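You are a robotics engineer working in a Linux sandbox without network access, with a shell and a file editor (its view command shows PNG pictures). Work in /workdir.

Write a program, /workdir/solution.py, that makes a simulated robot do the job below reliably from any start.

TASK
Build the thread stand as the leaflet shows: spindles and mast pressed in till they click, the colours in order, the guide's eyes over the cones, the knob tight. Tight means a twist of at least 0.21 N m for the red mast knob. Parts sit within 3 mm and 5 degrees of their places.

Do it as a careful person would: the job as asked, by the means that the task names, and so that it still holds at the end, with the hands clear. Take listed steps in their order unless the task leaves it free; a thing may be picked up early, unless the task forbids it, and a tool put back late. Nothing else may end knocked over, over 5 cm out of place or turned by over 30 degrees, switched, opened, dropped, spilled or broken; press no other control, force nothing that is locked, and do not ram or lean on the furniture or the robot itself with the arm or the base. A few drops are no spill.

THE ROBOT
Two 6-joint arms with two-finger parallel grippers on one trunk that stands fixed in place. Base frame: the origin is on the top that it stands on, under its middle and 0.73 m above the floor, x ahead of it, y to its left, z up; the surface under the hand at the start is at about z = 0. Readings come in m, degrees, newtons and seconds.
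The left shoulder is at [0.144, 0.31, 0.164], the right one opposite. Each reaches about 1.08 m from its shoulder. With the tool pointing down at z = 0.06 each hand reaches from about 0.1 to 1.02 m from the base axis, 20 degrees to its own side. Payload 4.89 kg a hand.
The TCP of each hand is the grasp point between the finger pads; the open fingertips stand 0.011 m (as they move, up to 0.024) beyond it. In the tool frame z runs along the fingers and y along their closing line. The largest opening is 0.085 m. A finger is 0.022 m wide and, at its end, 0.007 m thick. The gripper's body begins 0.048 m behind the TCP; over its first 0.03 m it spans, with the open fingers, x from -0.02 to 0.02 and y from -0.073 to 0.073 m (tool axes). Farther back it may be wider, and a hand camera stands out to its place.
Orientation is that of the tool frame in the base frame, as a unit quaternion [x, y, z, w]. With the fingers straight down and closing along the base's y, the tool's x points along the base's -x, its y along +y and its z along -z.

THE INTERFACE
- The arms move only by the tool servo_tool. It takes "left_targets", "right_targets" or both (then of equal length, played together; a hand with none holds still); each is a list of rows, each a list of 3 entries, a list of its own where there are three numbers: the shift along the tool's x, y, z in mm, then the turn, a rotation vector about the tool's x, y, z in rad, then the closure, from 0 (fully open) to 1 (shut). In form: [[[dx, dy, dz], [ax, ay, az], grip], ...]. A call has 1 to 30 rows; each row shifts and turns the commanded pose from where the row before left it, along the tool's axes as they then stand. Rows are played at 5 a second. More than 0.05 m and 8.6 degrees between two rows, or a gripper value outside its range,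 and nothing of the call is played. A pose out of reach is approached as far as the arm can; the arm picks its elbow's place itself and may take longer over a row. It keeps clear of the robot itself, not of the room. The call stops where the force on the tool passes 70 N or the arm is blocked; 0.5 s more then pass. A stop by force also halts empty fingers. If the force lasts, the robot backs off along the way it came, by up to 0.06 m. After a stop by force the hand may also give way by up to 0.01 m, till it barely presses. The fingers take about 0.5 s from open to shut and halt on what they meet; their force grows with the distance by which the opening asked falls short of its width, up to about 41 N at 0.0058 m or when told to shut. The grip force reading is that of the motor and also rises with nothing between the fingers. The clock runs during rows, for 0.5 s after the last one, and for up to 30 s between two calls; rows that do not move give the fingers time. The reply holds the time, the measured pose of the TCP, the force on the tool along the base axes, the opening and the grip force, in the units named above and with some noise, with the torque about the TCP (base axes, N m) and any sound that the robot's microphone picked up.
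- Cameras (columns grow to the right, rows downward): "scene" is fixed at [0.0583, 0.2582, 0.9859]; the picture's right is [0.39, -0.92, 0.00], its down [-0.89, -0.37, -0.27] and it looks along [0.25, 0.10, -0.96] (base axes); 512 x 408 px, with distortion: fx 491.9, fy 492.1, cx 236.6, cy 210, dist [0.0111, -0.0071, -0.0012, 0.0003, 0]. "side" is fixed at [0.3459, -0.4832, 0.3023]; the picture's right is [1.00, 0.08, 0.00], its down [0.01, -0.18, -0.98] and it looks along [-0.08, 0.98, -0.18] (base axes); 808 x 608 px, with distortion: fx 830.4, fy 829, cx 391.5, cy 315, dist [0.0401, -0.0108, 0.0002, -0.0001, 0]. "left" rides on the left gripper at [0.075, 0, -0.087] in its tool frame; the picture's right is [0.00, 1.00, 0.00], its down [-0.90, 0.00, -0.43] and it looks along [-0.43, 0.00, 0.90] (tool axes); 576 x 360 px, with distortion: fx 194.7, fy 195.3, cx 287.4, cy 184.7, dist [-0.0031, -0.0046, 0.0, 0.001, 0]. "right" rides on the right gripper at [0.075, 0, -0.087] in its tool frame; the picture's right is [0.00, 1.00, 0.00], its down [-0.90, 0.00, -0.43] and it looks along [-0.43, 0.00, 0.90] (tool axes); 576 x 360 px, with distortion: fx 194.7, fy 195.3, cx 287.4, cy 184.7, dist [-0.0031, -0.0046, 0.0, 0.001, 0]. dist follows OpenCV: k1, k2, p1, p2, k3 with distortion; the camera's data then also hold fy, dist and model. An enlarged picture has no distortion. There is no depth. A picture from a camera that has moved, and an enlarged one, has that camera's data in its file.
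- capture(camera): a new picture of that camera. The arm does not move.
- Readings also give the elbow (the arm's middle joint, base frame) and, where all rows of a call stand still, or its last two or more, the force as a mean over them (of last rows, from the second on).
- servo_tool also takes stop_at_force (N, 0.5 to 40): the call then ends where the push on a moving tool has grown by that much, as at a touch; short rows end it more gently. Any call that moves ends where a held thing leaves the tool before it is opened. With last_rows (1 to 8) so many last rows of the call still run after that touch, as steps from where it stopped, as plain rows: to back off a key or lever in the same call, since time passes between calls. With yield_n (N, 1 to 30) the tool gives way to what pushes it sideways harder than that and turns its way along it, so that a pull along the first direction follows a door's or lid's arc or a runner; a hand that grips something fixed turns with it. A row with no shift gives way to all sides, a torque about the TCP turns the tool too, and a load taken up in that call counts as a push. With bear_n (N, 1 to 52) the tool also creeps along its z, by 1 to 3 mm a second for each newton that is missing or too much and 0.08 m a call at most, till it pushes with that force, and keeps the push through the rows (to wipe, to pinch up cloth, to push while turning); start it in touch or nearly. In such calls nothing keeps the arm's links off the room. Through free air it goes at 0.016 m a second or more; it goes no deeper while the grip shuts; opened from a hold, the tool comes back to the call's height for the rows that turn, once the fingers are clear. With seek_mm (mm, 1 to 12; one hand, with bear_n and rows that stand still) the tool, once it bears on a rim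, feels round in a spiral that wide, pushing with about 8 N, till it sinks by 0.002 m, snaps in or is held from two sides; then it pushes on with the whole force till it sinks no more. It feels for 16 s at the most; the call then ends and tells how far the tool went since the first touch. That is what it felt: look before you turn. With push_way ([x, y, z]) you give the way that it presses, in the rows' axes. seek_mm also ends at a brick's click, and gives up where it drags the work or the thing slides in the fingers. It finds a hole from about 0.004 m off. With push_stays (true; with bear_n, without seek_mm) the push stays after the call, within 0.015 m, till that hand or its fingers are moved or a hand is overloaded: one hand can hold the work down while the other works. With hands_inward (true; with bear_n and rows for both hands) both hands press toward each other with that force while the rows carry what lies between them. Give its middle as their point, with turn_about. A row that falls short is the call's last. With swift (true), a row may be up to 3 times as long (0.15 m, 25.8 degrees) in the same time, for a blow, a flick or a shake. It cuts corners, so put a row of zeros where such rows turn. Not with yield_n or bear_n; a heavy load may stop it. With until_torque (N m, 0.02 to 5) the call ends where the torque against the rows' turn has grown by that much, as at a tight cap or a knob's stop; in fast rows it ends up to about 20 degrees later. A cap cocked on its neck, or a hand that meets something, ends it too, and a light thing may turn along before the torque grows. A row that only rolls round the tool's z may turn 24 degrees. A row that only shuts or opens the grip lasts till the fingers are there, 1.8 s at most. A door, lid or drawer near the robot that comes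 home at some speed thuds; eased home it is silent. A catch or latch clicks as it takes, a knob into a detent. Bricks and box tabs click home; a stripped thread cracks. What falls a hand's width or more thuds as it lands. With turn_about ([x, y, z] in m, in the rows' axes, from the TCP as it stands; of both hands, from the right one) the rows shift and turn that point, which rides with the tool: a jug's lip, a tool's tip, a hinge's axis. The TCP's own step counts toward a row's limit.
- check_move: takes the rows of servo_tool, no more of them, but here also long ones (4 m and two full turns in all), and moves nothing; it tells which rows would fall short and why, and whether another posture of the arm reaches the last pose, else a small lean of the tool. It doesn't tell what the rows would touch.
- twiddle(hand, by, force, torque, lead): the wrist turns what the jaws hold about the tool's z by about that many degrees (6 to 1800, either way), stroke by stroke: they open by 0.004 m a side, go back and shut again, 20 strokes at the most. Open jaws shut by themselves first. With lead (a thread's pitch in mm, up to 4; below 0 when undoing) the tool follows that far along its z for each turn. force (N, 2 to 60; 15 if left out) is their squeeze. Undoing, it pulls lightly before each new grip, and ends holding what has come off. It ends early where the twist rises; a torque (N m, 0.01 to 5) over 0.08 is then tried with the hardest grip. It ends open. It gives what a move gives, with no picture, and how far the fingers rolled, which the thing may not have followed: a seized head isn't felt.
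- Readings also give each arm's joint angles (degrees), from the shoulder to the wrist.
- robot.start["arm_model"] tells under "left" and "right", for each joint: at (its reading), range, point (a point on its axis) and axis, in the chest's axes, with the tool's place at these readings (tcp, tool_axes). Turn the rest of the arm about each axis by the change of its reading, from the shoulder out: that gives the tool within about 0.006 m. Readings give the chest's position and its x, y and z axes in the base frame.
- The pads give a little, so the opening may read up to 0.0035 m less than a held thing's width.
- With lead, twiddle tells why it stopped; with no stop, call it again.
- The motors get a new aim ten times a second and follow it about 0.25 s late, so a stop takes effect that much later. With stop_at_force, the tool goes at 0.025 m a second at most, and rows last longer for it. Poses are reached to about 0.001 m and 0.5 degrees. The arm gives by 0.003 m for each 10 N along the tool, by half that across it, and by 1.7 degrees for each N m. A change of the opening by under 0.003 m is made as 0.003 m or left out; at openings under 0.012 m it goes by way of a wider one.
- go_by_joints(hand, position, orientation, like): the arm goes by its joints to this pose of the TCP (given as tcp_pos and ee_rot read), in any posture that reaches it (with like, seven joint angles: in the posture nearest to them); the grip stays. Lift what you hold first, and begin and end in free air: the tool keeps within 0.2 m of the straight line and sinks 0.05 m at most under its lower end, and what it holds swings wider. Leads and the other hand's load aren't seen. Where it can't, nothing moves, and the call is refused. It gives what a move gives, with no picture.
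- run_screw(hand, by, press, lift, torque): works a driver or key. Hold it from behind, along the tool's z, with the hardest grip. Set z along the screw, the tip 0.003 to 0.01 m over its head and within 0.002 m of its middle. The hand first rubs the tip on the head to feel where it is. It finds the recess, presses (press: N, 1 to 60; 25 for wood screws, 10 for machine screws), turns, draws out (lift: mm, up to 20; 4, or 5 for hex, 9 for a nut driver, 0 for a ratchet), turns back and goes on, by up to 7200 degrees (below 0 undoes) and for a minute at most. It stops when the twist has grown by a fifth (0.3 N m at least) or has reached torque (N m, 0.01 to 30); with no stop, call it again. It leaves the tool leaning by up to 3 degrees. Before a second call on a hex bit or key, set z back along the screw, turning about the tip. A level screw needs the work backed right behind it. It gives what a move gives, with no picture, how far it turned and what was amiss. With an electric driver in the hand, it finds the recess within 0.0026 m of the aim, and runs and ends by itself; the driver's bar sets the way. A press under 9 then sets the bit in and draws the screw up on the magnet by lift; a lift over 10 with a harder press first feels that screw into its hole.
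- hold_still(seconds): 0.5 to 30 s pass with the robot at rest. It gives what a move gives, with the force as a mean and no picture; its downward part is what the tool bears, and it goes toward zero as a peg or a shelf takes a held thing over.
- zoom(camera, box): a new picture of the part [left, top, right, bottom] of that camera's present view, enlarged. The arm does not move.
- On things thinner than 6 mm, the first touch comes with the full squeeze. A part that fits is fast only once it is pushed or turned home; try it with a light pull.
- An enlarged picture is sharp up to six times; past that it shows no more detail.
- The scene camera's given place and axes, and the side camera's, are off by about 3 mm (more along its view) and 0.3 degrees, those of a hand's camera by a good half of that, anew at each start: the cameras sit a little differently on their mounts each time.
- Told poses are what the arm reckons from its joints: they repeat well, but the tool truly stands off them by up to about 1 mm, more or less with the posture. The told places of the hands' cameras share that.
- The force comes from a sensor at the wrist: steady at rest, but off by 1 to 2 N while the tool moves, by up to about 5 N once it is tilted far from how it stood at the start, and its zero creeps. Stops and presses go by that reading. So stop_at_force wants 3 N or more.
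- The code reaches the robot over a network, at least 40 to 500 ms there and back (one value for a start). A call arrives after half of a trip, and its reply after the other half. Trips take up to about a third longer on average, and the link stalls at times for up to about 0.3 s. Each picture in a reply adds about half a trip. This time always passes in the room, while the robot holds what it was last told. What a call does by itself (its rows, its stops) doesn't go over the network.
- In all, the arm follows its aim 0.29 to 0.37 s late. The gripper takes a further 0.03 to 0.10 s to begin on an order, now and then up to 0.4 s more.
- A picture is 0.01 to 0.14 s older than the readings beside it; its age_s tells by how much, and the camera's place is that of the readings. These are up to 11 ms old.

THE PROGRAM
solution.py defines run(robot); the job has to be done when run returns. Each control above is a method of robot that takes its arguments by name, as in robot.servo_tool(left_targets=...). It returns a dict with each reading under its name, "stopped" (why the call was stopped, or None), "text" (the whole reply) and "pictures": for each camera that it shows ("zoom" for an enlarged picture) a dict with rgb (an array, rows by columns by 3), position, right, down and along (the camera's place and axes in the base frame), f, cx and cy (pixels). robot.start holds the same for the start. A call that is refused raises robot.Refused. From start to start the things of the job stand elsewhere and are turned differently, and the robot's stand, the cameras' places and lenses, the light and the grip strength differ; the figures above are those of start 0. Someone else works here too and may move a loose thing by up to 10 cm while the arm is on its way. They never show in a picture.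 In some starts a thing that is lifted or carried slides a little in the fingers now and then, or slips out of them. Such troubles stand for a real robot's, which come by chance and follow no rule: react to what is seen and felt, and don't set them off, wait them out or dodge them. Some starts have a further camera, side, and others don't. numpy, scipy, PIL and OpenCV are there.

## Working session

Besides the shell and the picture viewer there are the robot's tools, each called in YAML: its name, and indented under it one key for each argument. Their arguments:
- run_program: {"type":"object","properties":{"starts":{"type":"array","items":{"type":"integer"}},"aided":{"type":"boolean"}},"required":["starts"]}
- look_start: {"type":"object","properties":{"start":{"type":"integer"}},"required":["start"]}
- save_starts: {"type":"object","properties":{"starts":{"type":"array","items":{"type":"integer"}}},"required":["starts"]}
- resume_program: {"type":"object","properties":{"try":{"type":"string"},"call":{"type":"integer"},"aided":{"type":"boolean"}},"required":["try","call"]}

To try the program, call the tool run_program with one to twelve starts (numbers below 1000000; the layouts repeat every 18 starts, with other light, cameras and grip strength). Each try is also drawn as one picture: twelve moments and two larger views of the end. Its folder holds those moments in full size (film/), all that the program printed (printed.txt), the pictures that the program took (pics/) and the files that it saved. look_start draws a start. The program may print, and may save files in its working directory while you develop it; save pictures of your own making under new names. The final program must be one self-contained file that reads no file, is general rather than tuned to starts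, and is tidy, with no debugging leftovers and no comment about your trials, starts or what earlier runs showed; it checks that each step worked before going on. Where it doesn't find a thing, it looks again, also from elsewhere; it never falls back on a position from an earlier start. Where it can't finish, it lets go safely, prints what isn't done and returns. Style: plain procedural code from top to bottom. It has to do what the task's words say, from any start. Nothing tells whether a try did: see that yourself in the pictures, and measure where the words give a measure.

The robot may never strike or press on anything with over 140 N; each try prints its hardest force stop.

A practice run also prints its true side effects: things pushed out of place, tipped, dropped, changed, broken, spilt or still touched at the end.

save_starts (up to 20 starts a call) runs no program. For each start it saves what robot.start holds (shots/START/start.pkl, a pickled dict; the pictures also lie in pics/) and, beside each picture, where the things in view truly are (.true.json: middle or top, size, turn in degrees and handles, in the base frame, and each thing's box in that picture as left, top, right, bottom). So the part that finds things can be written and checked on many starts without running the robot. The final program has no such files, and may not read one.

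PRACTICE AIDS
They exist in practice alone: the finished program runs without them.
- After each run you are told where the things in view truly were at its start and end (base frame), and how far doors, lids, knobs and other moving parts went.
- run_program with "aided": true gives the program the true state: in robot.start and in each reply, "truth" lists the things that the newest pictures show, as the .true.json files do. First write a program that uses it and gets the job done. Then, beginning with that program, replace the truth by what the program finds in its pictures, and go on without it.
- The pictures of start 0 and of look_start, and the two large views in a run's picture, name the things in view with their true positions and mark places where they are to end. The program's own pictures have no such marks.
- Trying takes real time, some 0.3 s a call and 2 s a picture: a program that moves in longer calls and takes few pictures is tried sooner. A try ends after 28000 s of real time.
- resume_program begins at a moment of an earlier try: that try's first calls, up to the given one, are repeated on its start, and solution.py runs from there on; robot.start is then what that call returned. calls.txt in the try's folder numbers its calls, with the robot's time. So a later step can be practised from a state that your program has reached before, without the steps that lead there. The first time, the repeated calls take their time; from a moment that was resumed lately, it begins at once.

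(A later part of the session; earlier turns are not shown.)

View /workdir/v/scenes0.png

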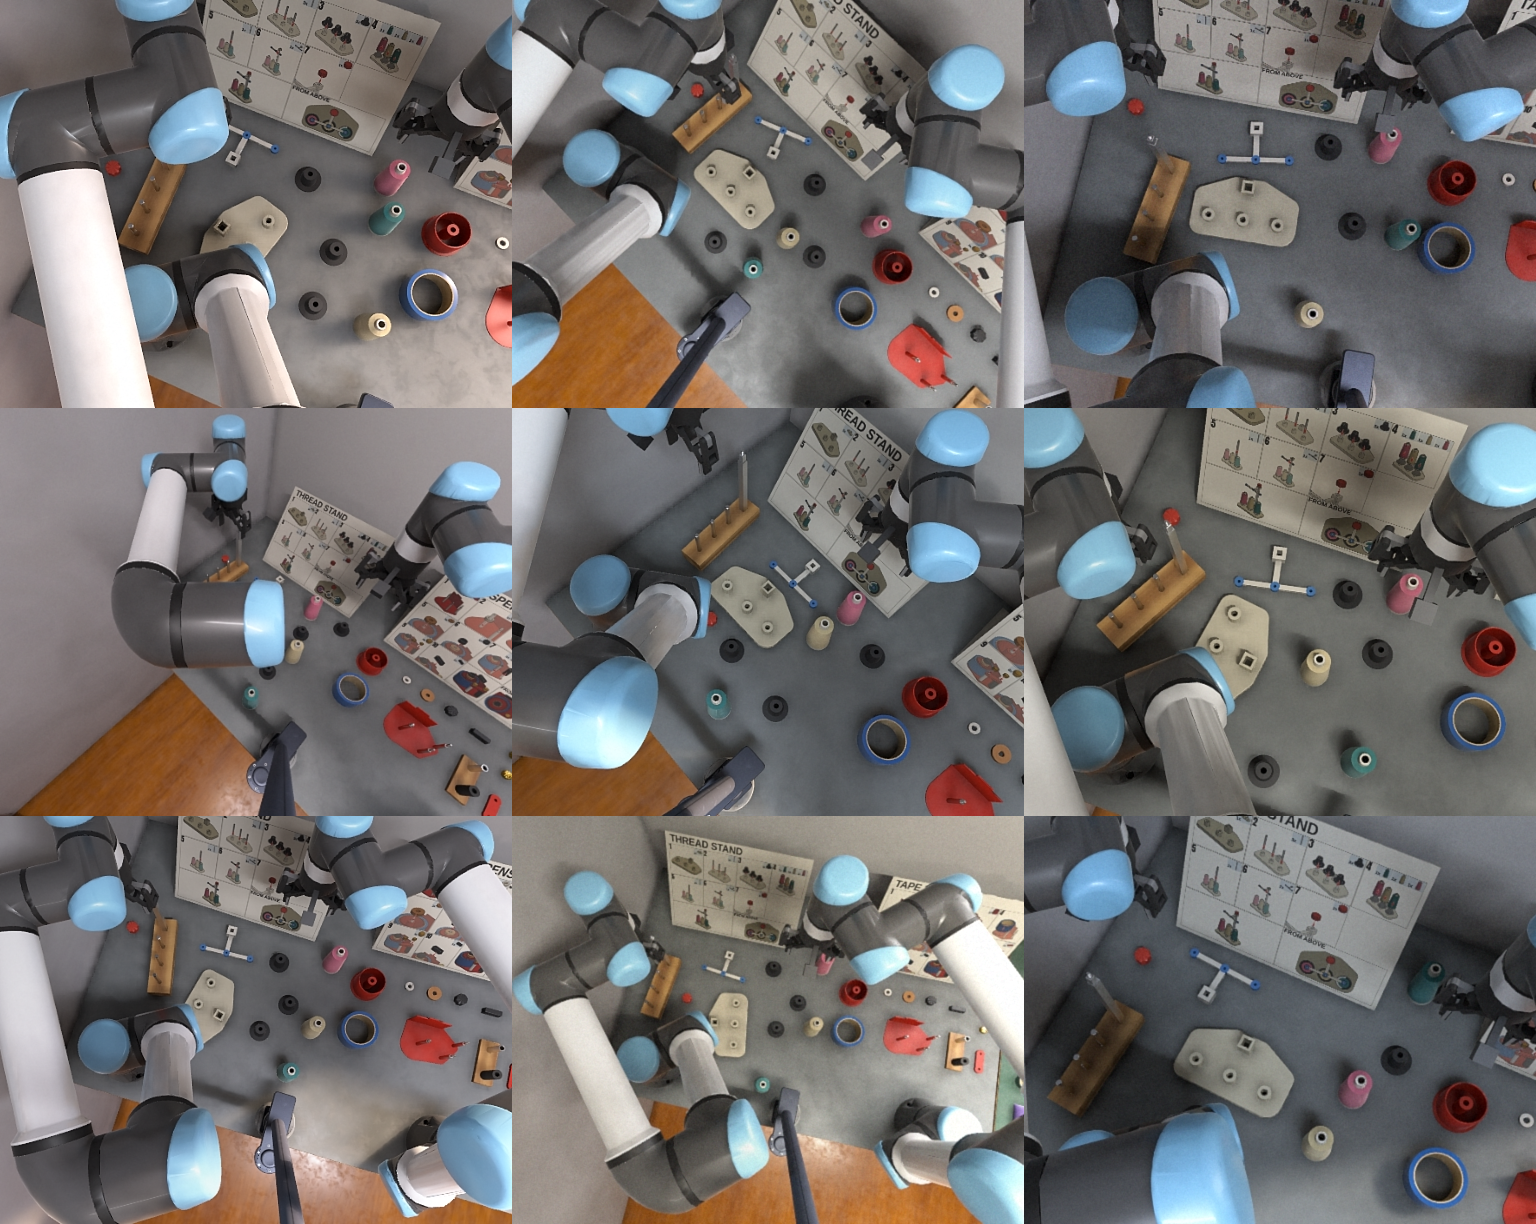

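View /workdir/v/scenes1.png

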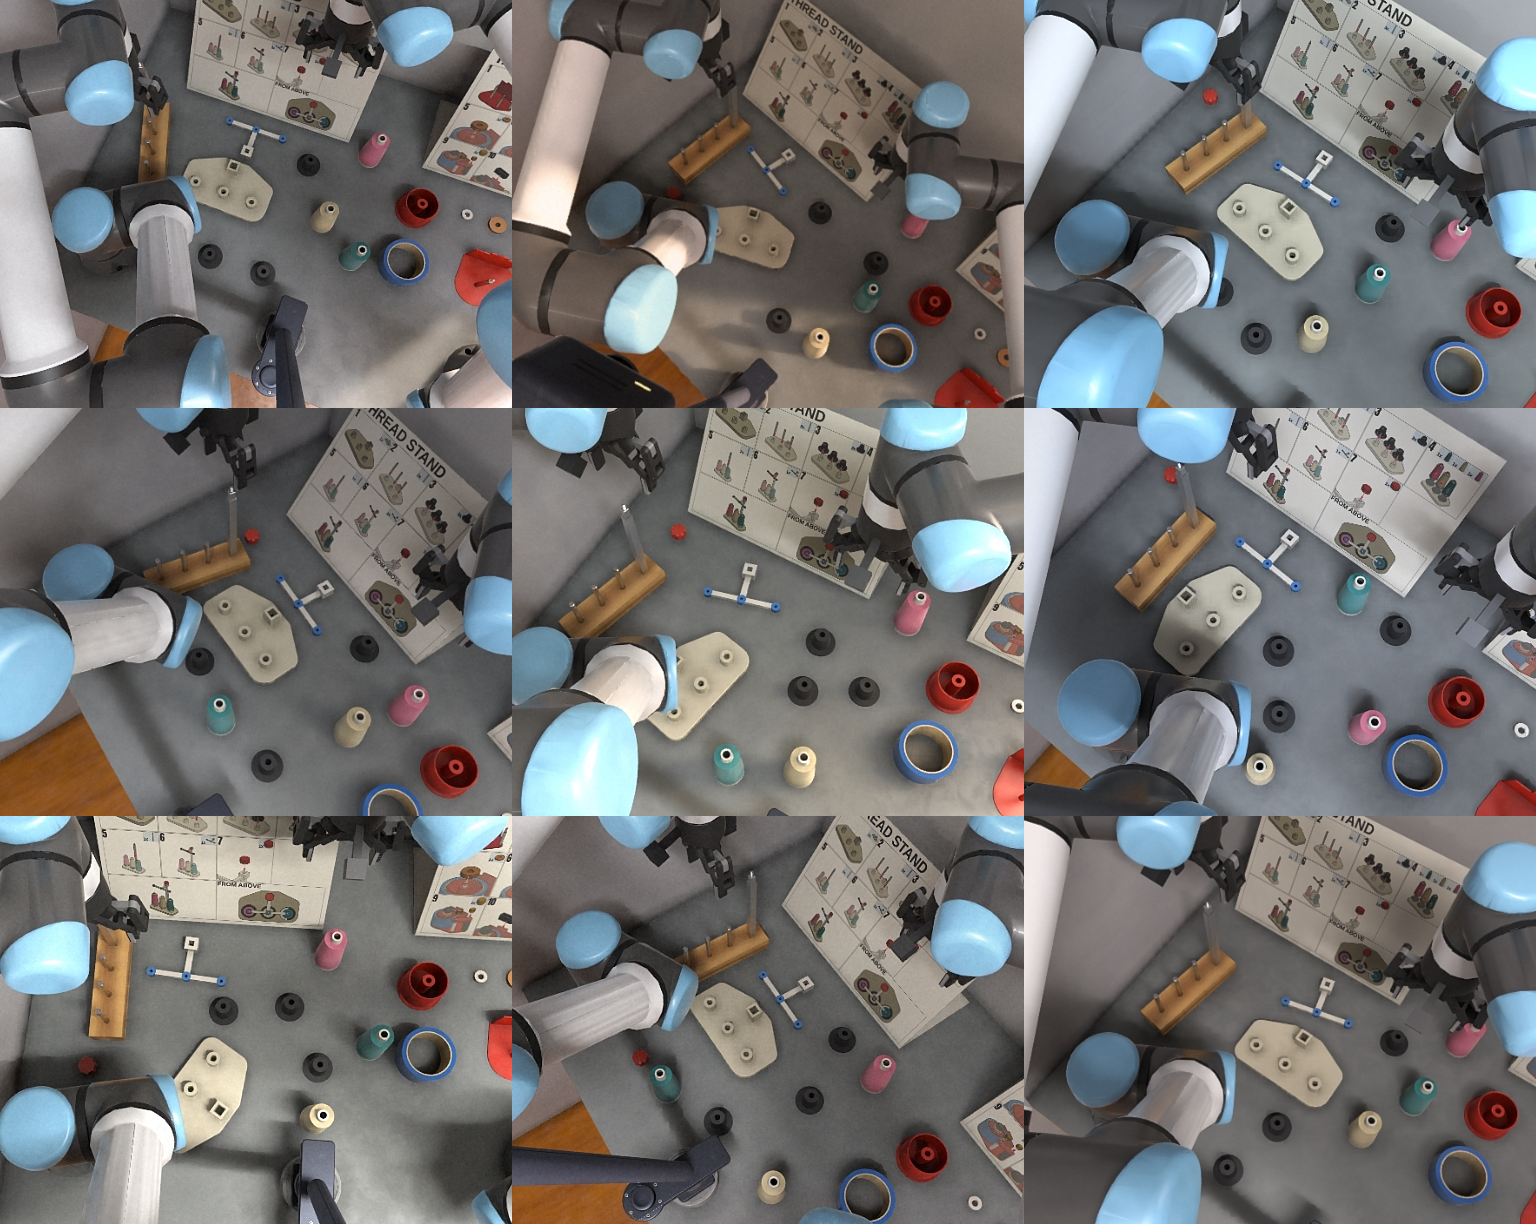

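```bash
cd /workdir; cat > tab.py <<'E'
import json,glob,pickle,numpy as np
for i in range(18):
    T={}
    for f in glob.glob(f'shots/{i}/pics/*.true.json'):
        for t in json.load(open(f))['things']:
            T[(t['name'],tuple(t['centre']))]=t
    d=pickle.load(open(f'shots/{i}/start.pkl','rb'))
    print('==',i,'L',d['left_tcp_pos'],'R',d['right_tcp_pos'],list(d['pictures']), 'scene',d['pictures']['scene']['position'], d['pictures']['scene']['f'], d['pictures']['left']['f'],d['pictures']['left']['rgb'].shape)
    if 'side' in d['pictures']: print('   side',d['pictures']['side']['position'],d['pictures']['side']['along'])
    s=''
    for k,t in sorted(T.items()):
        n=t['name']
        if any(w in n for w in('thread','cone','spindle','mast')):
            s+=f"{n.split()[0][:5]+n.split()[-1][:5]}({t['centre'][0]:.3f},{t['centre'][1]:.3f},{t['yaw']:.0f}) "
    print('  ',s)
names={}
for i in range(18):
    for f in glob.glob(f'shots/{i}/pics/*.true.json'):
        for t in json.load(open(f))['things']:
            names.setdefault(t['name'],set()).add((tuple(t['size']),tuple(k for k in t if k not in('name','centre','size','yaw','tilt','box','foot_top_z'))))
for n,v in names.items(): print(n,v)
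E
python3 tab.py
```

```text
== 0 L [0.3275, 0.4549, 0.3173] R [0.4662, 0.0874, 0.2518] ['scene', 'right', 'left', 'side'] scene [0.0583 0.2582 0.9859] 491.9 194.7 (360, 576, 3)
   side [ 0.3459 -0.4832  0.3023] [-0.0772  0.9805 -0.1807]
   blackholde(0.188,0.146,24) blackholde(0.305,0.145,-95) blackholde(0.432,0.248,-164) creamcone(0.190,0.036,170) pinkcone(0.484,0.092,87) redknob(0.291,0.634,-128) spindblock(0.256,0.522,-88) squarmast(0.334,0.525,-88) steelspind(0.181,0.520,-88) steelspind(0.231,0.522,-88) steelspind(0.281,0.523,-88) tealcone(0.399,0.076,32) threabase(0.248,0.332,-16) whiteguide(0.438,0.407,86) 
== 1 L [0.3249, 0.3468, 0.2738] R [0.4732, 0.0337, 0.2875] ['scene', 'right', 'left', 'side'] scene [0.1546 0.0654 1.0369] 420.1 194.7 (360, 576, 3)
   side [-0.0409 -0.6154  0.4682] [ 0.2894  0.8706 -0.3978]
   blackholde(0.112,0.140,179) blackholde(0.260,-0.054,3) blackholde(0.387,0.070,-67) creamcone(0.243,0.025,112) pinkcone(0.411,-0.100,-141) redknob(0.343,0.444,-12) spindblock(0.324,0.368,-92) squarmast(0.402,0.366,-92) steelspind(0.249,0.371,-92) steelspind(0.299,0.369,-92) steelspind(0.349,0.368,-92) tealcone(0.134,0.032,-54) threabase(0.248,0.200,-90) threaleafl(0.579,0.200,-90) whiteguide(0.395,0.209,112) 
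== 2 L [0.4173, 0.4441, 0.3098] R [0.4715, 0.055, 0.2471] ['scene', 'right', 'left', 'side'] scene [0.0995 0.1723 1.0469] 531.5 194.7 (360, 576, 3)
   side [ 0.0775 -0.6076  0.4225] [ 0.3058  0.8993 -0.3127]
   blackholde(0.163,0.301,-111) blackholde(0.307,0.030,-79) blackholde(0.461,0.101,-78) creamcone(0.122,0.090,-78) pinkcone(0.470,-0.005,168) redknob(0.474,0.505,108) spindblock(0.272,0.414,-98) squarmast(0.349,0.402,-98) steelspind(0.198,0.425,-98) steelspind(0.248,0.417,-98) steelspind(0.297,0.410,-98) tealcone(0.301,-0.061,0) threabase(0.301,0.244,-89) threaleafl(0.618,0.259,-91) whiteguide(0.441,0.247,-82) 
== 3 L [0.3508, 0.527, 0.267] R [0.3834, 0.0635, 0.3315] ['scene', 'right', 'left', 'side'] scene [-0.1125  0.0466  0.8474] 264.4 194.7 (360, 576, 3)
   side [ 0.2106 -0.4969  0.5345] [-0.063   0.8896 -0.4525]
   blackholde(0.164,0.177,70) blackholde(0.353,0.183,-99) blackholde(0.468,0.088,-178) creamcone(0.261,0.151,-134) pinkcone(0.442,0.207,-60) redknob(0.407,0.625,83) spindblock(0.330,0.553,-94) squarmast(0.407,0.547,-94) steelspind(0.255,0.558,-94) steelspind(0.305,0.555,-94) steelspind(0.354,0.551,-94) tealcone(0.052,0.152,117) threabase(0.273,0.350,76) whiteguide(0.451,0.391,-95) 
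== 4 L [0.3241, 0.4585, 0.323] R [0.4654, 0.0932, 0.2739] ['scene', 'right', 'left', 'side'] scene [ 0.0199 -0.0311  0.9942] 455.9 194.7 (360, 576, 3)
   side [ 0.1804 -0.6228  0.4085] [ 0.1302  0.9451 -0.2996]
   blackholde(0.174,0.047,161) blackholde(0.192,0.207,-10) blackholde(0.415,-0.014,74) creamcone(0.354,0.096,-21) pinkcone(0.446,0.091,-19) redknob(0.203,0.294,-3) spindblock(0.369,0.443,-85) squarmast(0.446,0.450,-85) steelspind(0.294,0.436,-85) steelspind(0.344,0.441,-85) steelspind(0.394,0.445,-85) tealcone(0.087,0.131,-149) threabase(0.305,0.254,-90) threaleafl(0.610,0.229,-92) whiteguide(0.440,0.231,-90) 
== 5 L [0.3076, 0.4689, 0.2723] R [0.3853, 0.0479, 0.3208] ['scene', 'right', 'left', 'side'] scene [0.0608 0.1532 1.0454] 586.8 194.7 (360, 576, 3)
   side [ 0.2508 -0.5989  0.4079] [-0.0595  0.9518 -0.301 ]
   blackholde(0.095,0.163,-135) blackholde(0.359,0.035,-85) blackholde(0.451,0.120,-142) creamcone(0.289,0.134,66) pinkcone(0.471,0.025,143) redknob(0.486,0.489,174) spindblock(0.315,0.457,-117) squarmast(0.385,0.422,-117) steelspind(0.248,0.490,-117) steelspind(0.292,0.468,-117) steelspind(0.337,0.446,-117) tealcone(0.161,0.018,138) threabase(0.267,0.289,172) whiteguide(0.453,0.260,-79) 
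== 6 L [0.3501, 0.4384, 0.3086] R [0.468, 0.0783, 0.2725] ['scene', 'right', 'left', 'side'] scene [0.0544 0.1187 1.0499] 388.4 194.7 (360, 576, 3)
   side [ 0.1826 -0.9398  0.5684] [ 0.0083  0.9412 -0.3378]
   blackholde(0.220,0.100,112) blackholde(0.312,0.044,-101) blackholde(0.422,0.099,91) creamcone(0.262,-0.032,91) pinkcone(0.457,-0.042,-121) redknob(0.402,0.523,57) spindblock(0.341,0.412,-78) squarmast(0.417,0.429,-78) steelspind(0.268,0.396,-78) steelspind(0.317,0.407,-78) steelspind(0.366,0.417,-78) tealcone(0.131,0.001,161) threabase(0.234,0.253,167) threaleafl(0.614,0.225,-93) whiteguide(0.440,0.250,-88) 
== 7 L [0.3164, 0.4637, 0.2751] R [0.3848, 0.0511, 0.3444] ['scene', 'right', 'left', 'side'] scene [0.0565 0.1222 1.0786] 333.8 194.7 (360, 576, 3)
   side [ 0.6075 -0.5297  0.4804] [-0.3611  0.8405 -0.404 ]
   blackholde(0.253,0.074,-124) blackholde(0.356,0.020,173) blackholde(0.454,0.124,-109) creamcone(0.280,-0.038,89) pinkcone(0.494,-0.035,-159) redknob(0.290,0.382,-148) spindblock(0.310,0.473,-95) squarmast(0.387,0.466,-95) steelspind(0.235,0.480,-95) steelspind(0.285,0.475,-95) steelspind(0.335,0.471,-95) tealcone(0.068,0.082,76) threabase(0.234,0.232,9) whiteguide(0.435,0.282,-96) 
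== 8 L [0.4408, 0.5701, 0.2429] R [0.4747, 0.0163, 0.2496] ['scene', 'right', 'left', 'side'] scene [0.1022 0.1708 1.0377] 586.8 194.7 (360, 576, 3)
   side [ 0.644  -0.7942  0.6067] [-0.2593  0.8655 -0.4286]
   blackholde(0.052,0.225,137) blackholde(0.208,0.359,96) blackholde(0.462,0.079,147) creamcone(0.259,0.149,7) pinkcone(0.370,0.128,-14) redknob(0.447,0.596,-6) squarmast(0.311,0.564,-94) steelspind(0.158,0.575,-94) steelspind(0.208,0.571,-94) steelspind(0.258,0.568,-94) tealcone(0.607,0.086,-176) threabase(0.326,0.336,-91) whiteguide(0.458,0.446,85) 
== 9 L [0.265, 0.3936, 0.3119] R [0.467, 0.0854, 0.3032] ['scene', 'right', 'left', 'side'] scene [-0.0517  0.0813  1.0242] 463.0 194.7 (360, 576, 3)
   side [ 0.5771 -0.5326  0.5349] [-0.4433  0.7518 -0.4882]
   blackholde(0.109,0.201,153) blackholde(0.114,0.078,11) blackholde(0.396,0.062,-157) creamcone(0.274,-0.009,155) pinkcone(0.465,-0.067,50) redknob(0.083,0.283,112) spindblock(0.308,0.418,-71) squarmast(0.382,0.444,-71) steelspind(0.237,0.393,-71) steelspind(0.285,0.410,-71) steelspind(0.332,0.426,-71) tealcone(0.213,-0.094,169) threabase(0.278,0.223,-91) threaleafl(0.579,0.200,-90) whiteguide(0.402,0.209,90) 
== 10 L [0.3415, 0.4452, 0.3437] R [0.4709, 0.0549, 0.2584] ['scene', 'right', 'left', 'side'] scene [-0.0612 -0.082   1.2757] 586.8 194.7 (360, 576, 3)
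   side [ 0.7215 -0.8617  0.4732] [-0.38    0.8826 -0.2767]
   blackholde(0.169,0.061,77) blackholde(0.420,-0.004,-82) blackholde(0.420,0.169,124) creamcone(0.185,-0.031,48) pinkcone(0.544,-0.006,-157) redknob(0.208,0.444,-42) spindblock(0.351,0.470,-92) squarmast(0.429,0.467,-92) steelspind(0.276,0.473,-92) steelspind(0.326,0.471,-92) steelspind(0.376,0.469,-92) tealcone(0.335,-0.042,-57) threabase(0.262,0.250,-63) threaleafl(0.615,0.319,-90) whiteguide(0.443,0.328,-100) 
== 11 L [0.3699, 0.4219, 0.2628] R [0.3859, 0.0423, 0.3112] ['scene', 'right', 'left', 'side'] scene [-0.0187  0.0343  1.0271] 572.6 194.7 (360, 576, 3)
   side [ 0.1151 -0.6029  0.4384] [ 0.2589  0.9163 -0.3055]
   blackholde(0.126,0.152,175) blackholde(0.149,0.260,-108) blackholde(0.451,0.084,-105) creamcone(0.188,0.076,81) pinkcone(0.482,-0.018,-138) redknob(0.457,0.543,-69) spindblock(0.365,0.446,-100) squarmast(0.442,0.432,-100) steelspind(0.291,0.460,-100) steelspind(0.340,0.451,-100) steelspind(0.390,0.442,-100) tealcone(0.325,0.047,128) threabase(0.311,0.257,-95) threaleafl(0.627,0.265,-91) whiteguide(0.458,0.268,-87) 
== 12 L [0.3539, 0.4353, 0.2714] R [0.4736, 0.0312, 0.2567] ['scene', 'right', 'left', 'side'] scene [ 0.0265 -0.0921  0.9529] 534.0 194.7 (360, 576, 3)
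   side [ 0.059  -0.5908  0.4402] [ 0.333   0.8789 -0.3416]
   blackholde(0.173,0.030,-102) blackholde(0.178,0.261,-1) blackholde(0.457,0.108,59) creamcone(0.327,-0.003,-59) pinkcone(0.432,-0.027,-40) redknob(0.419,0.438,-90) spindblock(0.277,0.429,-101) squarmast(0.354,0.415,-101) steelspind(0.203,0.443,-101) steelspind(0.252,0.434,-101) steelspind(0.302,0.425,-101) tealcone(0.149,0.142,52) threabase(0.301,0.255,-89) threaleafl(0.613,0.238,-90) whiteguide(0.441,0.253,-94) 
== 13 L [0.35, 0.439, 0.3237] R [0.3857, 0.0474, 0.3081] ['scene', 'right', 'left', 'side'] scene [-0.0699 -0.0204  1.0099] 586.8 194.7 (360, 576, 3)
   side [ 0.4605 -0.6187  0.3718] [-0.2008  0.9427 -0.2665]
   blackholde(0.293,0.080,-58) blackholde(0.347,-0.017,-8) blackholde(0.395,0.095,-98) creamcone(0.161,0.019,34) pinkcone(0.512,-0.030,-98) redknob(0.470,0.459,92) spindblock(0.273,0.479,-105) squarmast(0.348,0.459,-105) steelspind(0.200,0.498,-105) steelspind(0.249,0.485,-105) steelspind(0.297,0.472,-105) tealcone(0.106,0.124,10) threabase(0.210,0.264,-11) whiteguide(0.432,0.278,-75) 
== 14 L [0.4131, 0.4719, 0.3366] R [0.4652, 0.0921, 0.2689] ['scene', 'right', 'left', 'side'] scene [0.101  0.17   0.9799] 562.7 194.7 (360, 576, 3)
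   side [ 0.1776 -0.4158  0.4452] [ 0.1884  0.9124 -0.3635]
   blackholde(0.220,0.224,-101) blackholde(0.311,0.295,-99) blackholde(0.471,0.152,3) creamcone(0.131,0.196,45) pinkcone(0.291,0.098,-124) redknob(0.460,0.670,116) squarmast(0.399,0.561,-91) steelspind(0.246,0.563,-91) steelspind(0.296,0.563,-91) steelspind(0.346,0.562,-91) tealcone(0.466,0.248,-90) threabase(0.280,0.440,-3) whiteguide(0.463,0.410,-93) 
== 15 L [0.3306, 0.3407, 0.2963] R [0.4749, 0.008, 0.2919] ['scene', 'right', 'left', 'side'] scene [0.0386 0.1313 1.0069] 546.3 194.7 (360, 576, 3)
   side [ 0.2746 -0.6455  0.4296] [-0.0749  0.9392 -0.335 ]
   blackholde(0.209,-0.009,61) blackholde(0.306,0.172,88) blackholde(0.322,0.047,39) creamcone(0.113,-0.006,-56) pinkcone(0.426,-0.021,-147) redknob(0.182,0.413,-100) spindblock(0.340,0.386,-88) squarmast(0.417,0.389,-88) steelspind(0.265,0.383,-88) steelspind(0.315,0.385,-88) steelspind(0.365,0.387,-88) tealcone(0.255,-0.105,-106) threabase(0.137,0.199,148) threaleafl(0.579,0.200,-90) whiteguide(0.402,0.245,-95) 
== 16 L [0.2852, 0.3793, 0.277] R [0.4728, 0.0362, 0.3062] ['scene', 'right', 'left', 'side'] scene [ 0.0161 -0.1652  1.0089] 527.9 194.7 (360, 576, 3)
   side [ 0.3193 -0.6697  0.5216] [-0.0946  0.908  -0.4082]
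   blackholde(0.097,0.065,-55) blackholde(0.269,0.002,-114) blackholde(0.399,0.070,104) creamcone(0.112,-0.095,-61) pinkcone(0.398,-0.034,-163) redknob(0.034,0.257,-140) spindblock(0.293,0.371,-93) squarmast(0.371,0.367,-93) steelspind(0.218,0.375,-93) steelspind(0.268,0.372,-93) steelspind(0.318,0.369,-93) tealcone(0.047,0.172,36) threabase(0.235,0.209,-89) threaleafl(0.579,0.200,-90) whiteguide(0.377,0.212,-92) 
== 17 L [0.3563, 0.4337, 0.3489] R [0.3843, 0.0566, 0.3124] ['scene', 'right', 'left', 'side'] scene [-0.0239  0.0609  1.0082] 534.5 194.7 (360, 576, 3)
   side [ 0.0739 -0.6072  0.4626] [ 0.3147  0.8898 -0.3305]
   blackholde(0.065,0.195,-176) blackholde(0.181,0.167,-13) blackholde(0.457,0.069,153) creamcone(0.261,0.030,-79) pinkcone(0.526,-0.038,-154) redknob(0.155,0.315,169) spindblock(0.311,0.473,-99) squarmast(0.388,0.461,-99) steelspind(0.237,0.484,-99) steelspind(0.286,0.477,-99) steelspind(0.336,0.469,-99) tealcone(0.369,-0.020,14) threabase(0.310,0.219,-90) whiteguide(0.456,0.240,-77) 
thread stand base {((0.21, 0.125, 0.042), ())}
black cone holder {((0.056, 0.056, 0.036), ())}
pink thread cone {((0.052, 0.052, 0.108), ())}
cream thread cone {((0.052, 0.052, 0.108), ())}
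teal thread cone {((0.052, 0.052, 0.108), ())}
white thread guide {((0.154, 0.085, 0.018), ())}
steel spindle {((0.01, 0.01, 0.09), ())}
square mast {((0.014, 0.014, 0.228), ())}
red mast knob {((0.031, 0.031, 0.02), ())}
red drum {((0.086, 0.086, 0.052), ())}
spindle block {((0.06, 0.21, 0.034), ())}
blue tape roll {((0.096, 0.096, 0.048), ())}
thread stand leaflet {((0.42, 0.193, 0.265), ())}
white spacer {((0.024, 0.024, 0.008), ())}
```

```bash
cd /workdir; cat > solution.py <<'E'
import numpy as np
from PIL import Image
def run(robot):
    s=robot.start
    def z(cam,box,name):
        r=robot.zoom(camera=cam,box=box)
        print(r['text']); p=r['pictures']['zoom']; print({k:(v.shape if k=='rgb' else v) for k,v in p.items()})
        Image.fromarray(p['rgb']).save(name)
    z('scene',[150,10,310,140],'leaf_a.png')
    z('scene',[150,10,235,80],'leaf_b.png')
    z('scene',[225,20,310,90],'leaf_c.png')
    z('scene',[150,65,235,135],'leaf_d.png')
    z('scene',[215,75,300,145],'leaf_e.png')
    r=robot.capture(camera='left'); print(r['text'], r.keys())
    r=robot.servo_tool(left_targets=[[[0,0,-10],[0,0,0],0]]*3); print(r['text'], r.keys(), r['pictures'].keys())
    r=robot.check_move(left_targets=[[[100,0,-100],[0,0,1.5],0]]); print(r)
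    r=robot.hold_still(seconds=0.5); print(r)
E
```

```text
(no output)
```

run_program:
  starts: [7]

```text
start 7: the program ran to its end; ended at 4 s after 9 calls; force stops 0; side effects: none; picture: runs/003_start7/film.png
truly, at the start (base frame, m): thread stand base middle [0.234, 0.232, 0.021], turned 9.0 degrees; black cone holder middle [0.253, 0.074, 0.018], turned -124.0 degrees; pink thread cone middle [0.494, -0.035, 0.054], turned -159.0 degrees; black cone holder middle [0.356, 0.02, 0.018], turned 173.0 degrees; cream thread cone middle [0.28, -0.038, 0.054], turned 89.0 degrees; black cone holder middle [0.454, 0.124, 0.018], turned -109.0 degrees; teal thread cone middle [0.068, 0.082, 0.054], turned 76.0 degrees; white thread guide middle [0.435, 0.282, 0.009], turned -96.0 degrees; steel spindle middle [0.235, 0.48, 0.055], turned -95.0 degrees; steel spindle middle [0.285, 0.475, 0.055], turned -95.0 degrees; steel spindle middle [0.335, 0.471, 0.055], turned -95.0 degrees; square mast middle [0.387, 0.466, 0.124], turned -95.0 degrees; red mast knob middle [0.29, 0.382, 0.01], turned -148.0 degrees; spindle block middle [0.31, 0.473, 0.017], turned -95.0 degrees; red drum middle [0.425, -0.15, 0.026], turned -90.0 degrees; blue tape roll middle [0.29, -0.15, 0.024], turned -90.0 degrees
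truly, at the end (base frame, m): thread stand base middle [0.234, 0.232, 0.021], turned 9.0 degrees; black cone holder middle [0.253, 0.074, 0.018], turned -124.0 degrees; pink thread cone middle [0.494, -0.035, 0.054], turned -159.0 degrees; black cone holder middle [0.356, 0.02, 0.018], turned 173.0 degrees; cream thread cone middle [0.28, -0.038, 0.054], turned 89.0 degrees; black cone holder middle [0.454, 0.124, 0.018], turned -109.0 degrees; teal thread cone middle [0.068, 0.082, 0.054], turned 76.0 degrees; white thread guide middle [0.435, 0.282, 0.009], turned -96.0 degrees; steel spindle middle [0.235, 0.48, 0.055], turned -95.0 degrees; steel spindle middle [0.285, 0.475, 0.055], turned -95.0 degrees; steel spindle middle [0.335, 0.471, 0.055], turned -95.0 degrees; square mast middle [0.387, 0.466, 0.124], turned -95.0 degrees; red mast knob middle [0.29, 0.382, 0.01], turned -148.0 degrees; spindle block middle [0.31, 0.473, 0.017], turned -95.0 degrees; red drum middle [0.425, -0.15, 0.026], turned -90.0 degrees; blue tape roll middle [0.29, -0.15, 0.024], turned -90.0 degrees
.01, -0.05, 0.0]
right_width: 0.0851
right_grasp_force: 0.0
right_joint angles: [41.9, 8.7, 0.0, 81.0, 89.6, 90.0, 41.9]
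right_elbow: [0.103, -0.3721, 0.5839]
left joints allow a turn about the tool's z of: [130.0, -210.0]
chest position: [0.0, 0.0001, 0.164]
chest axes: [[1.0, 0.0, 0.0], [0.0, 1.0, 0.0], [0.0, 0.0, 1.0]] dict_keys(['stopped', 'text', 't', 'left_tcp_pos', 'left_ee_rot', 'left_ft_force', 'left_wrist_torque', 'left_width', 'left_grasp_force', 'left_joint angles', 'left_elbow', 'right_tcp_pos', 'right_ee_rot', 'right_ft_force', 'right_wrist_torque', 'right_width', 'right_grasp_force', 'right_joint angles', 'right_elbow', "left joints allow a turn about the tool's z of", 'chest position', 'chest axes', 'pictures']) dict_keys([])
{'stopped': None, 'text': 'every row is in reach', 'every row is in reach': '', 'pictures': {}}
{'stopped': None, 'text': 't: 3.7\nleft_tcp_pos: [0.3166, 0.4636, 0.3051]\nleft_ee_rot: [0.0, 1.0, -0.001, 0.0]\nleft_ft_force: [0.1, -0.1, -0.8]\nleft_mean force: [0.09, -0.2, -0.75]\nleft_wrist_torque: [0.02, 0.0, -0.01]\nleft_width: 0.0851\nleft_grasp_force: 0.1\nleft_joint angles: [-40.7, -38.6, 0.0, 121.1, 82.4, 90.0, -40.7]\nleft_elbow: [-0.137, 0.2419, 0.4961]\nright_tcp_pos: [0.3848, 0.0511, 0.3444]\nright_ee_rot: [0.0, 1.0, 0.0, 0.0]\nright_ft_force: [-0.1, -0.2, 0.1]\nright_mean force: [0.0, 0.02, -0.01]\nright_wrist_torque: [0.03, -0.02, 0.0]\nright_width: 0.0851\nright_grasp_force: 0.0\nright_joint angles: [41.9, 8.7, 0.0, 81.0, 89.6, 90.0, 41.9]\nright_elbow: [0.103, -0.3721, 0.5839]\nchest position: [0.0, 0.0001, 0.164]\nchest axes: [[1.0, 0.0, 0.0], [0.0, 1.0, 0.0], [0.0, 0.0, 1.0]]', 't': 3.7, 'left_tcp_pos': [0.3166, 0.4636, 0.3051], 'left_ee_rot': [0.0, 1.0, -0.001, 0.0], 'left_ft_force': [0.1, -0.1, -0.8], 'left_mean force': [0.09, -0.2, -0.75], 'left_wrist_torque': [0.02, 0.0, -0.01], 'left_width': 0.0851, 'left_grasp_force': 0.1, 'left_joint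 angles': [-40.7, -38.6, 0.0, 121.1, 82.4, 90.0, -40.7], 'left_elbow': [-0.137, 0.2419, 0.4961], 'right_tcp_pos': [0.3848, 0.0511, 0.3444], 'right_ee_rot': [0.0, 1.0, 0.0, 0.0], 'right_ft_force': [-0.1, -0.2, 0.1], 'right_mean force': [0.0, 0.02, -0.01], 'right_wrist_torque': [0.03, -0.02, 0.0], 'right_width': 0.0851, 'right_grasp_force': 0.0, 'right_joint angles': [41.9, 8.7, 0.0, 81.0, 89.6, 90.0, 41.9], 'right_elbow': [0.103, -0.3721, 0.5839], 'chest position': [0.0, 0.0001, 0.164], 'chest axes': [[1.0, 0.0, 0.0], [0.0, 1.0, 0.0], [0.0, 0.0, 1.0]], 'pictures': {}}
```

```bash
cd /workdir; ls -R runs/003_start7; cat runs/003_start7/calls.txt; head -60 runs/003_start7/printed.txt
```

```text
runs/003_start7:
calls.txt
film
film.png
leaf_a.png
leaf_b.png
leaf_c.png
leaf_d.png
leaf_e.png
pics
printed.txt
solution.py

runs/003_start7/film:
00_0s.png
01_0s.png
02_0s.png
03_0s.png
04_0s.png
05_0s.png
06_4s.png
07_4s.png
08_4s.png
09_4s.png
10_4s.png
11_4s.png

runs/003_start7/pics:
000_left.json
000_left.png
000_right.json
000_right.png
000_scene.json
000_scene.png
000_side.json
000_side.png
001_zoom.json
001_zoom.png
002_zoom.json
002_zoom.png
003_zoom.json
003_zoom.png
004_zoom.json
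004_zoom.png
005_zoom.json
005_zoom.png
006_left.json
006_left.png
1 0.1 s zoom
2 0.3 s zoom
3 0.5 s zoom
4 0.7 s zoom
5 0.9 s zoom
6 1.2 s capture
7 2.5 s servo_tool
8 2.6 s check_move
9 3.7 s hold_still
3.17 times; it has an f, cx and cy of its own
{'position': array([0.0565, 0.1222, 1.0786]), 'right': array([ 0.2136, -0.9769,  0.    ]), 'down': array([-0.9619, -0.2103, -0.1749]), 'along': array([ 0.1708,  0.0374, -0.9846]), 'f': 1059.8, 'cx': 276.9, 'cy': 631.2, 'age_s': 0.044, 'rgb': (410, 512, 3)}
5.90 times; it has an f, cx and cy of its own
{'position': array([0.0565, 0.1222, 1.0786]), 'right': array([ 0.2136, -0.9769,  0.    ]), 'down': array([-0.9619, -0.2103, -0.1749]), 'along': array([ 0.1708,  0.0374, -0.9846]), 'f': 1970.0, 'cx': 515.7, 'cy': 1173.4, 'age_s': 0.031, 'rgb': (410, 512, 3)}
5.90 times; it has an f, cx and cy of its own
{'position': array([0.0565, 0.1222, 1.0786]), 'right': array([ 0.2136, -0.9769,  0.    ]), 'down': array([-0.9619, -0.2103, -0.1749]), 'along': array([ 0.1708,  0.0374, -0.9846]), 'f': 1970.0, 'cx': 74.1, 'cy': 1115.2, 'age_s': 0.041, 'rgb': (410, 512, 3)}
5.89 times; it has an f, cx and cy of its own
{'position': array([0.0565, 0.1222, 1.0786]), 'right': array([ 0.2136, -0.9769,  0.    ]), 'down': array([-0.9619, -0.2103, -0.1749]), 'along': array([ 0.1708,  0.0374, -0.9846]), 'f': 1965.1, 'cx': 515.3, 'cy': 850.0, 'age_s': 0.028, 'rgb': (410, 512, 3)}
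5.88 times; it has an f, cx and cy of its own
{'position': array([0.0565, 0.1222, 1.0786]), 'right': array([ 0.2136, -0.9769,  0.    ]), 'down': array([-0.9619, -0.2103, -0.1749]), 'along': array([ 0.1708,  0.0374, -0.9846]), 'f': 1962.7, 'cx': 133.2, 'cy': 790.8, 'age_s': 0.038, 'rgb': (410, 512, 3)}
taken dict_keys(['stopped', 'text', 'taken', 'pictures'])
t: 2.5
left_tcp_pos: [0.3166, 0.4637, 0.3053]
left_ee_rot: [0.0, 1.0, 0.0, 0.0]
left_ft_force: [-0.2, -0.2, -0.9]
left_wrist_torque: [0.02, -0.03, 0.0]
left_width: 0.0851
left_grasp_force: 0.0
left_joint angles: [-40.7, -38.7, 0.0, 121.1, 82.4, 90.0, -40.7]
left_elbow: [-0.137, 0.2419, 0.4961]
right_tcp_pos: [0.3848, 0.0511, 0.3444]
right_ee_rot: [0.0, 1.0, 0.0, 0.0]
right_ft_force: [-0.3, 0.1, 0.1]
right_wrist_torque: [-0.01, -0.05, 0.0]
right_width: 0.0851
right_grasp_force: 0.0
right_joint angles: [41.9, 8.7, 0.0, 81.0, 89.6, 90.0, 41.9]
right_elbow: [0.103, -0.3721, 0.5839]
left joints allow a turn about the tool's z of: [130.0, -210.0]
chest position: [0.0, 0.0001, 0.164]
chest axes: [[1.0, 0.0, 0.0], [0.0, 1.0, 0.0], [0.0, 0.0, 1.0]] dict_keys(['stopped', 'text', 't', 'left_tcp_pos', 'left_ee_rot', 'left_ft_force', 'left_wrist_torque', 'left_width', 'left_grasp_force', 'left_joint angles', 'left_elbow', 'right_tcp_pos', 'right_ee_rot', 'right_ft_force', 'right_wrist_torque', 'right_width', 'right_grasp_force', 'right_joint angles', 'right_elbow', "left joints allow a turn about the tool's z of", 'chest position', 'chest axes', 'pictures']) dict_keys([])
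{'stopped': None, 'text': 'every row is in reach', 'every row is in reach': '', 'pictures': {}}
{'stopped': None, 'text': 't: 3.7\nleft_tcp_pos: [0.3166, 0.4636, 0.3051]\nleft_ee_rot: [0.0, 1.0, -0.001, 0.0]\nleft_ft_force: [0.1, -0.1, -0.8]\nleft_mean force: [0.09, -0.2, -0.75]\nleft_wrist_torque: [0.02, 0.0, -0.01]\nleft_width: 0.0851\nleft_grasp_force: 0.1\nleft_joint angles: [-40.7, -38.6, 0.0, 121.1, 82.4, 90.0, -40.7]\nleft_elbow: [-0.137, 0.2419, 0.4961]\nright_tcp_pos: [0.3848, 0.0511, 0.3444]\nright_ee_rot: [0.0, 1.0, 0.0, 0.0]\nright_ft_force: [-0.1, -0.2, 0.1]\nright_mean force: [0.0, 0.02, -0.01]\nright_wrist_torque: [0.03, -0.02, 0.0]\nright_width: 0.0851\nright_grasp_force: 0.0\nright_joint angles: [41.9, 8.7, 0.0, 81.0, 89.6, 90.0, 41.9]\nright_elbow: [0.103, -0.3721, 0.5839]\nchest position: [0.0, 0.0001, 0.164]\nchest axes: [[1.0, 0.0, 0.0], [0.0, 1.0, 0.0], [0.0, 0.0, 1.0]]', 't': 3.7, 'left_tcp_pos': [0.3166, 0.4636, 0.3051], 'left_ee_rot': [0.0, 1.0, -0.001, 0.0], 'left_ft_force': [0.1, -0.1, -0.8], 'left_mean force': [0.09, -0.2, -0.75], 'left_wrist_torque': [0.02, 0.0, -0.01], 'left_width': 0.0851, 'left_grasp_force': 0.1, 'left_joint angles': [-40.7, -38.6, 0.0, 121.1, 82.4, 90.0, -40.7], 'left_elbow': [-0.137, 0.2419, 0.4961], 'right_tcp_pos': [0.3848, 0.0511, 0.3444], 'right_ee_rot': [0.0, 1.0, 0.0, 0.0], 'right_ft_force': [-0.1, -0.2, 0.1], 'right_mean force': [0.0, 0.02, -0.01], 'right_wrist_torque': [0.03, -0.02, 0.0], 'right_width': 0.0851, 'right_grasp_force': 0.0, 'right_joint angles': [41.9, 8.7, 0.0, 81.0, 89.6, 90.0, 41.9], 'right_elbow': [0.103, -0.3721, 0.5839], 'chest position': [0.0, 0.0001, 0.164], 'chest axes': [[1.0, 0.0, 0.0], [0.0, 1.0, 0.0], [0.0, 0.0, 1.0]], 'pictures': {}}
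```

```bash
cd /workdir; python3 -c "
from PIL import Image
W=Image.new('RGB',(1024*3//2,820*3//2))
for j,n in enumerate('bcde'): W.paste(Image.open(f'runs/003_start7/leaf_{n}.png').resize((768,615),Image.LANCZOS),((j%2)*768,(j//2)*615))
W.save('v/leaf.png')
"
```

```text
(no output)
```

View /workdir/v/leaf.png

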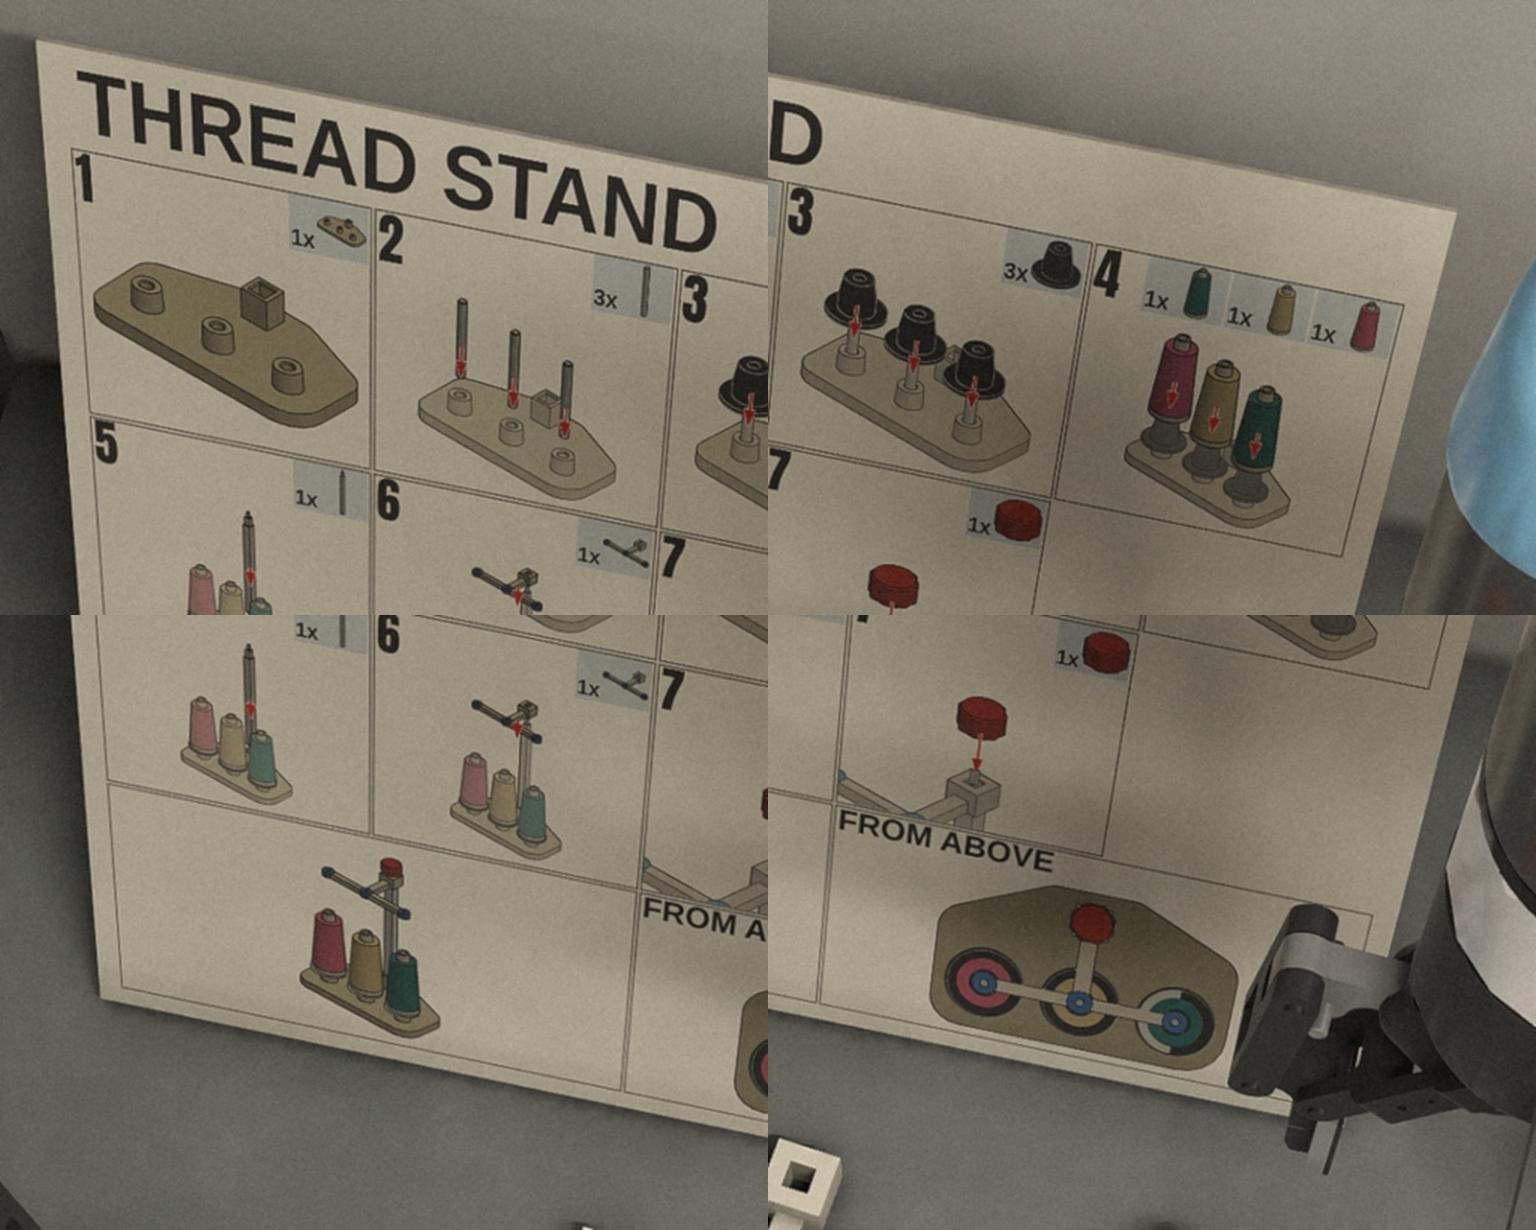

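```bash
cd /workdir
mkdir -p dev; cat > dev/x_lib.py <<'E'
import numpy as np
from PIL import Image
from scipy.spatial.transform import Rotation as Rot
class G: pass
def Rz(a): return Rot.from_euler('z',a,degrees=True).as_matrix()
def Ry(a): return Rot.from_euler('y',a,degrees=True).as_matrix()
def Rx(a): return Rot.from_euler('x',a,degrees=True).as_matrix()
DOWN=np.diag([-1.,1,-1])
def init(robot):
    G.robot=robot; G.last=robot.start; G.grip={'left':0.,'right':0.}
def pose(h):
    return np.array(G.last[h+'_tcp_pos']),Rot.from_quat(G.last[h+'_ee_rot']).as_matrix()
def rows_to(p0,R0,p1,R1,g,step=0.04,astep=7.5):
    rv=Rot.from_matrix(R0.T@R1).as_rotvec()
    n=int(max(1,np.ceil(np.linalg.norm(p1-p0)/step),np.ceil(np.degrees(np.linalg.norm(rv))/astep)))
    rows=[];R=R0
    for i in range(n):
        rows.append([list(map(float,R.T@(p1-p0)/n*1000)),list(map(float,rv/n)),g]); R=R@Rot.from_rotvec(rv/n).as_matrix()
    return rows
def play(h,rows,**k):
    for i in range(0,len(rows),30):
        G.last=G.robot.servo_tool(**{h+'_targets':rows[i:i+30]},**k)
        if G.last['stopped']: print('STOPPED',G.last['stopped']); break
    return G.last
def goto(h,p,R=None,g=None,step=0.04,**k):
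    p0,R0=pose(h)
    if R is None:R=R0
    if g is not None:G.grip[h]=g
    r=play(h,rows_to(p0,R0,np.array(p,float),R,G.grip[h],step),**k)
    p1,R1=pose(h)
    print(h,'goto',np.round(p,4),'err',np.round((p1-p)*1000,1),np.round(np.degrees(Rot.from_matrix(R1@R.T).as_rotvec()),2),'F',r[h+'_ft_force'],'w',r[h+'_width'],'t',r['t'],extra(r))
    return r
KNOWN=('t:','left_','right_','chest','left joints','right joints')
def extra(r): return [l for l in r['text'].split('\n') if not l.startswith(KNOWN)]
def project(c,P):
    d=np.array(P)-c['position']; z=d@c['along']
    return np.stack([c['cx']+c['f']*(d@c['right'])/z,c['cy']+c.get('fy',c['f'])*(d@c['down'])/z],-1)
def cap(cam): return G.robot.capture(camera=cam)['pictures'][cam]
def zoom_at(cam,c,P,size):
    u=project(c,P); z=(np.array(P)-c['position'])@c['along']; H,W=c['rgb'].shape[:2]
    hh=size/2/z*c['f']; hw=hh*W/H
    b=[max(0,u[0]-hw),max(0,u[1]-hh),min(W,u[0]+hw),min(H,u[1]+hh)]
    return G.robot.zoom(camera=cam,box=[int(round(x)) for x in b])['pictures']['zoom']
E
cat > dev/x1.py <<'E'
def run(robot):
    init(robot)
    c=robot.start['pictures']['side']
    for P,s in [((0.248,0.332,0.021),.14),((0.305,0.145,0.018),.06),((0.399,0.076,0.054),.13),((0.438,0.407,0.009),.09),((0.281,0.523,0.07),.12),((0.334,0.525,0.21),.08),((0.334,0.525,0.05),.08)]:
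        zoom_at('side',c,P,s)
    goto('right',[0.40,-0.25,0.35],DOWN)
    goto('left',[0.36,0.36,0.32],DOWN)
    goto('left',[0.33,0.33,0.14],DOWN)
    c=cap('left')
    zoom_at('left',c,(0.248,0.332,0.021),.2)
    zoom_at('left',c,(0.438,0.407,0.009),.12)
    zoom_at('left',c,(0.432,0.248,0.018),.07)
    zoom_at('left',c,(0.305,0.145,0.018),.07)
    zoom_at('left',c,(0.281,0.523,0.08),.08)
    goto('left',[0.33,0.33,0.32],DOWN)
    goto('left',[0.36,0.60,0.32],DOWN)
    c=cap('left')
    zoom_at('left',c,(0.334,0.525,0.22),.07)
    zoom_at('left',c,(0.291,0.634,0.01),.06)
    goto('right',[0.40,-0.2,0.35],Rz(-90)@DOWN)
    cap('right')
    goto('right',[0.40,-0.2,0.35],Rz(0)@DOWN)
    goto('right',[0.40,-0.2,0.35],Rz(120)@DOWN)
    cap('right')
    goto('right',[0.40,-0.2,0.35],Rz(120)@Ry(-40)@DOWN)
    cap('right')
    cap('scene');cap('side')
E
cat dev/x_lib.py dev/x1.py > solution.py
```

```text
(no output)
```

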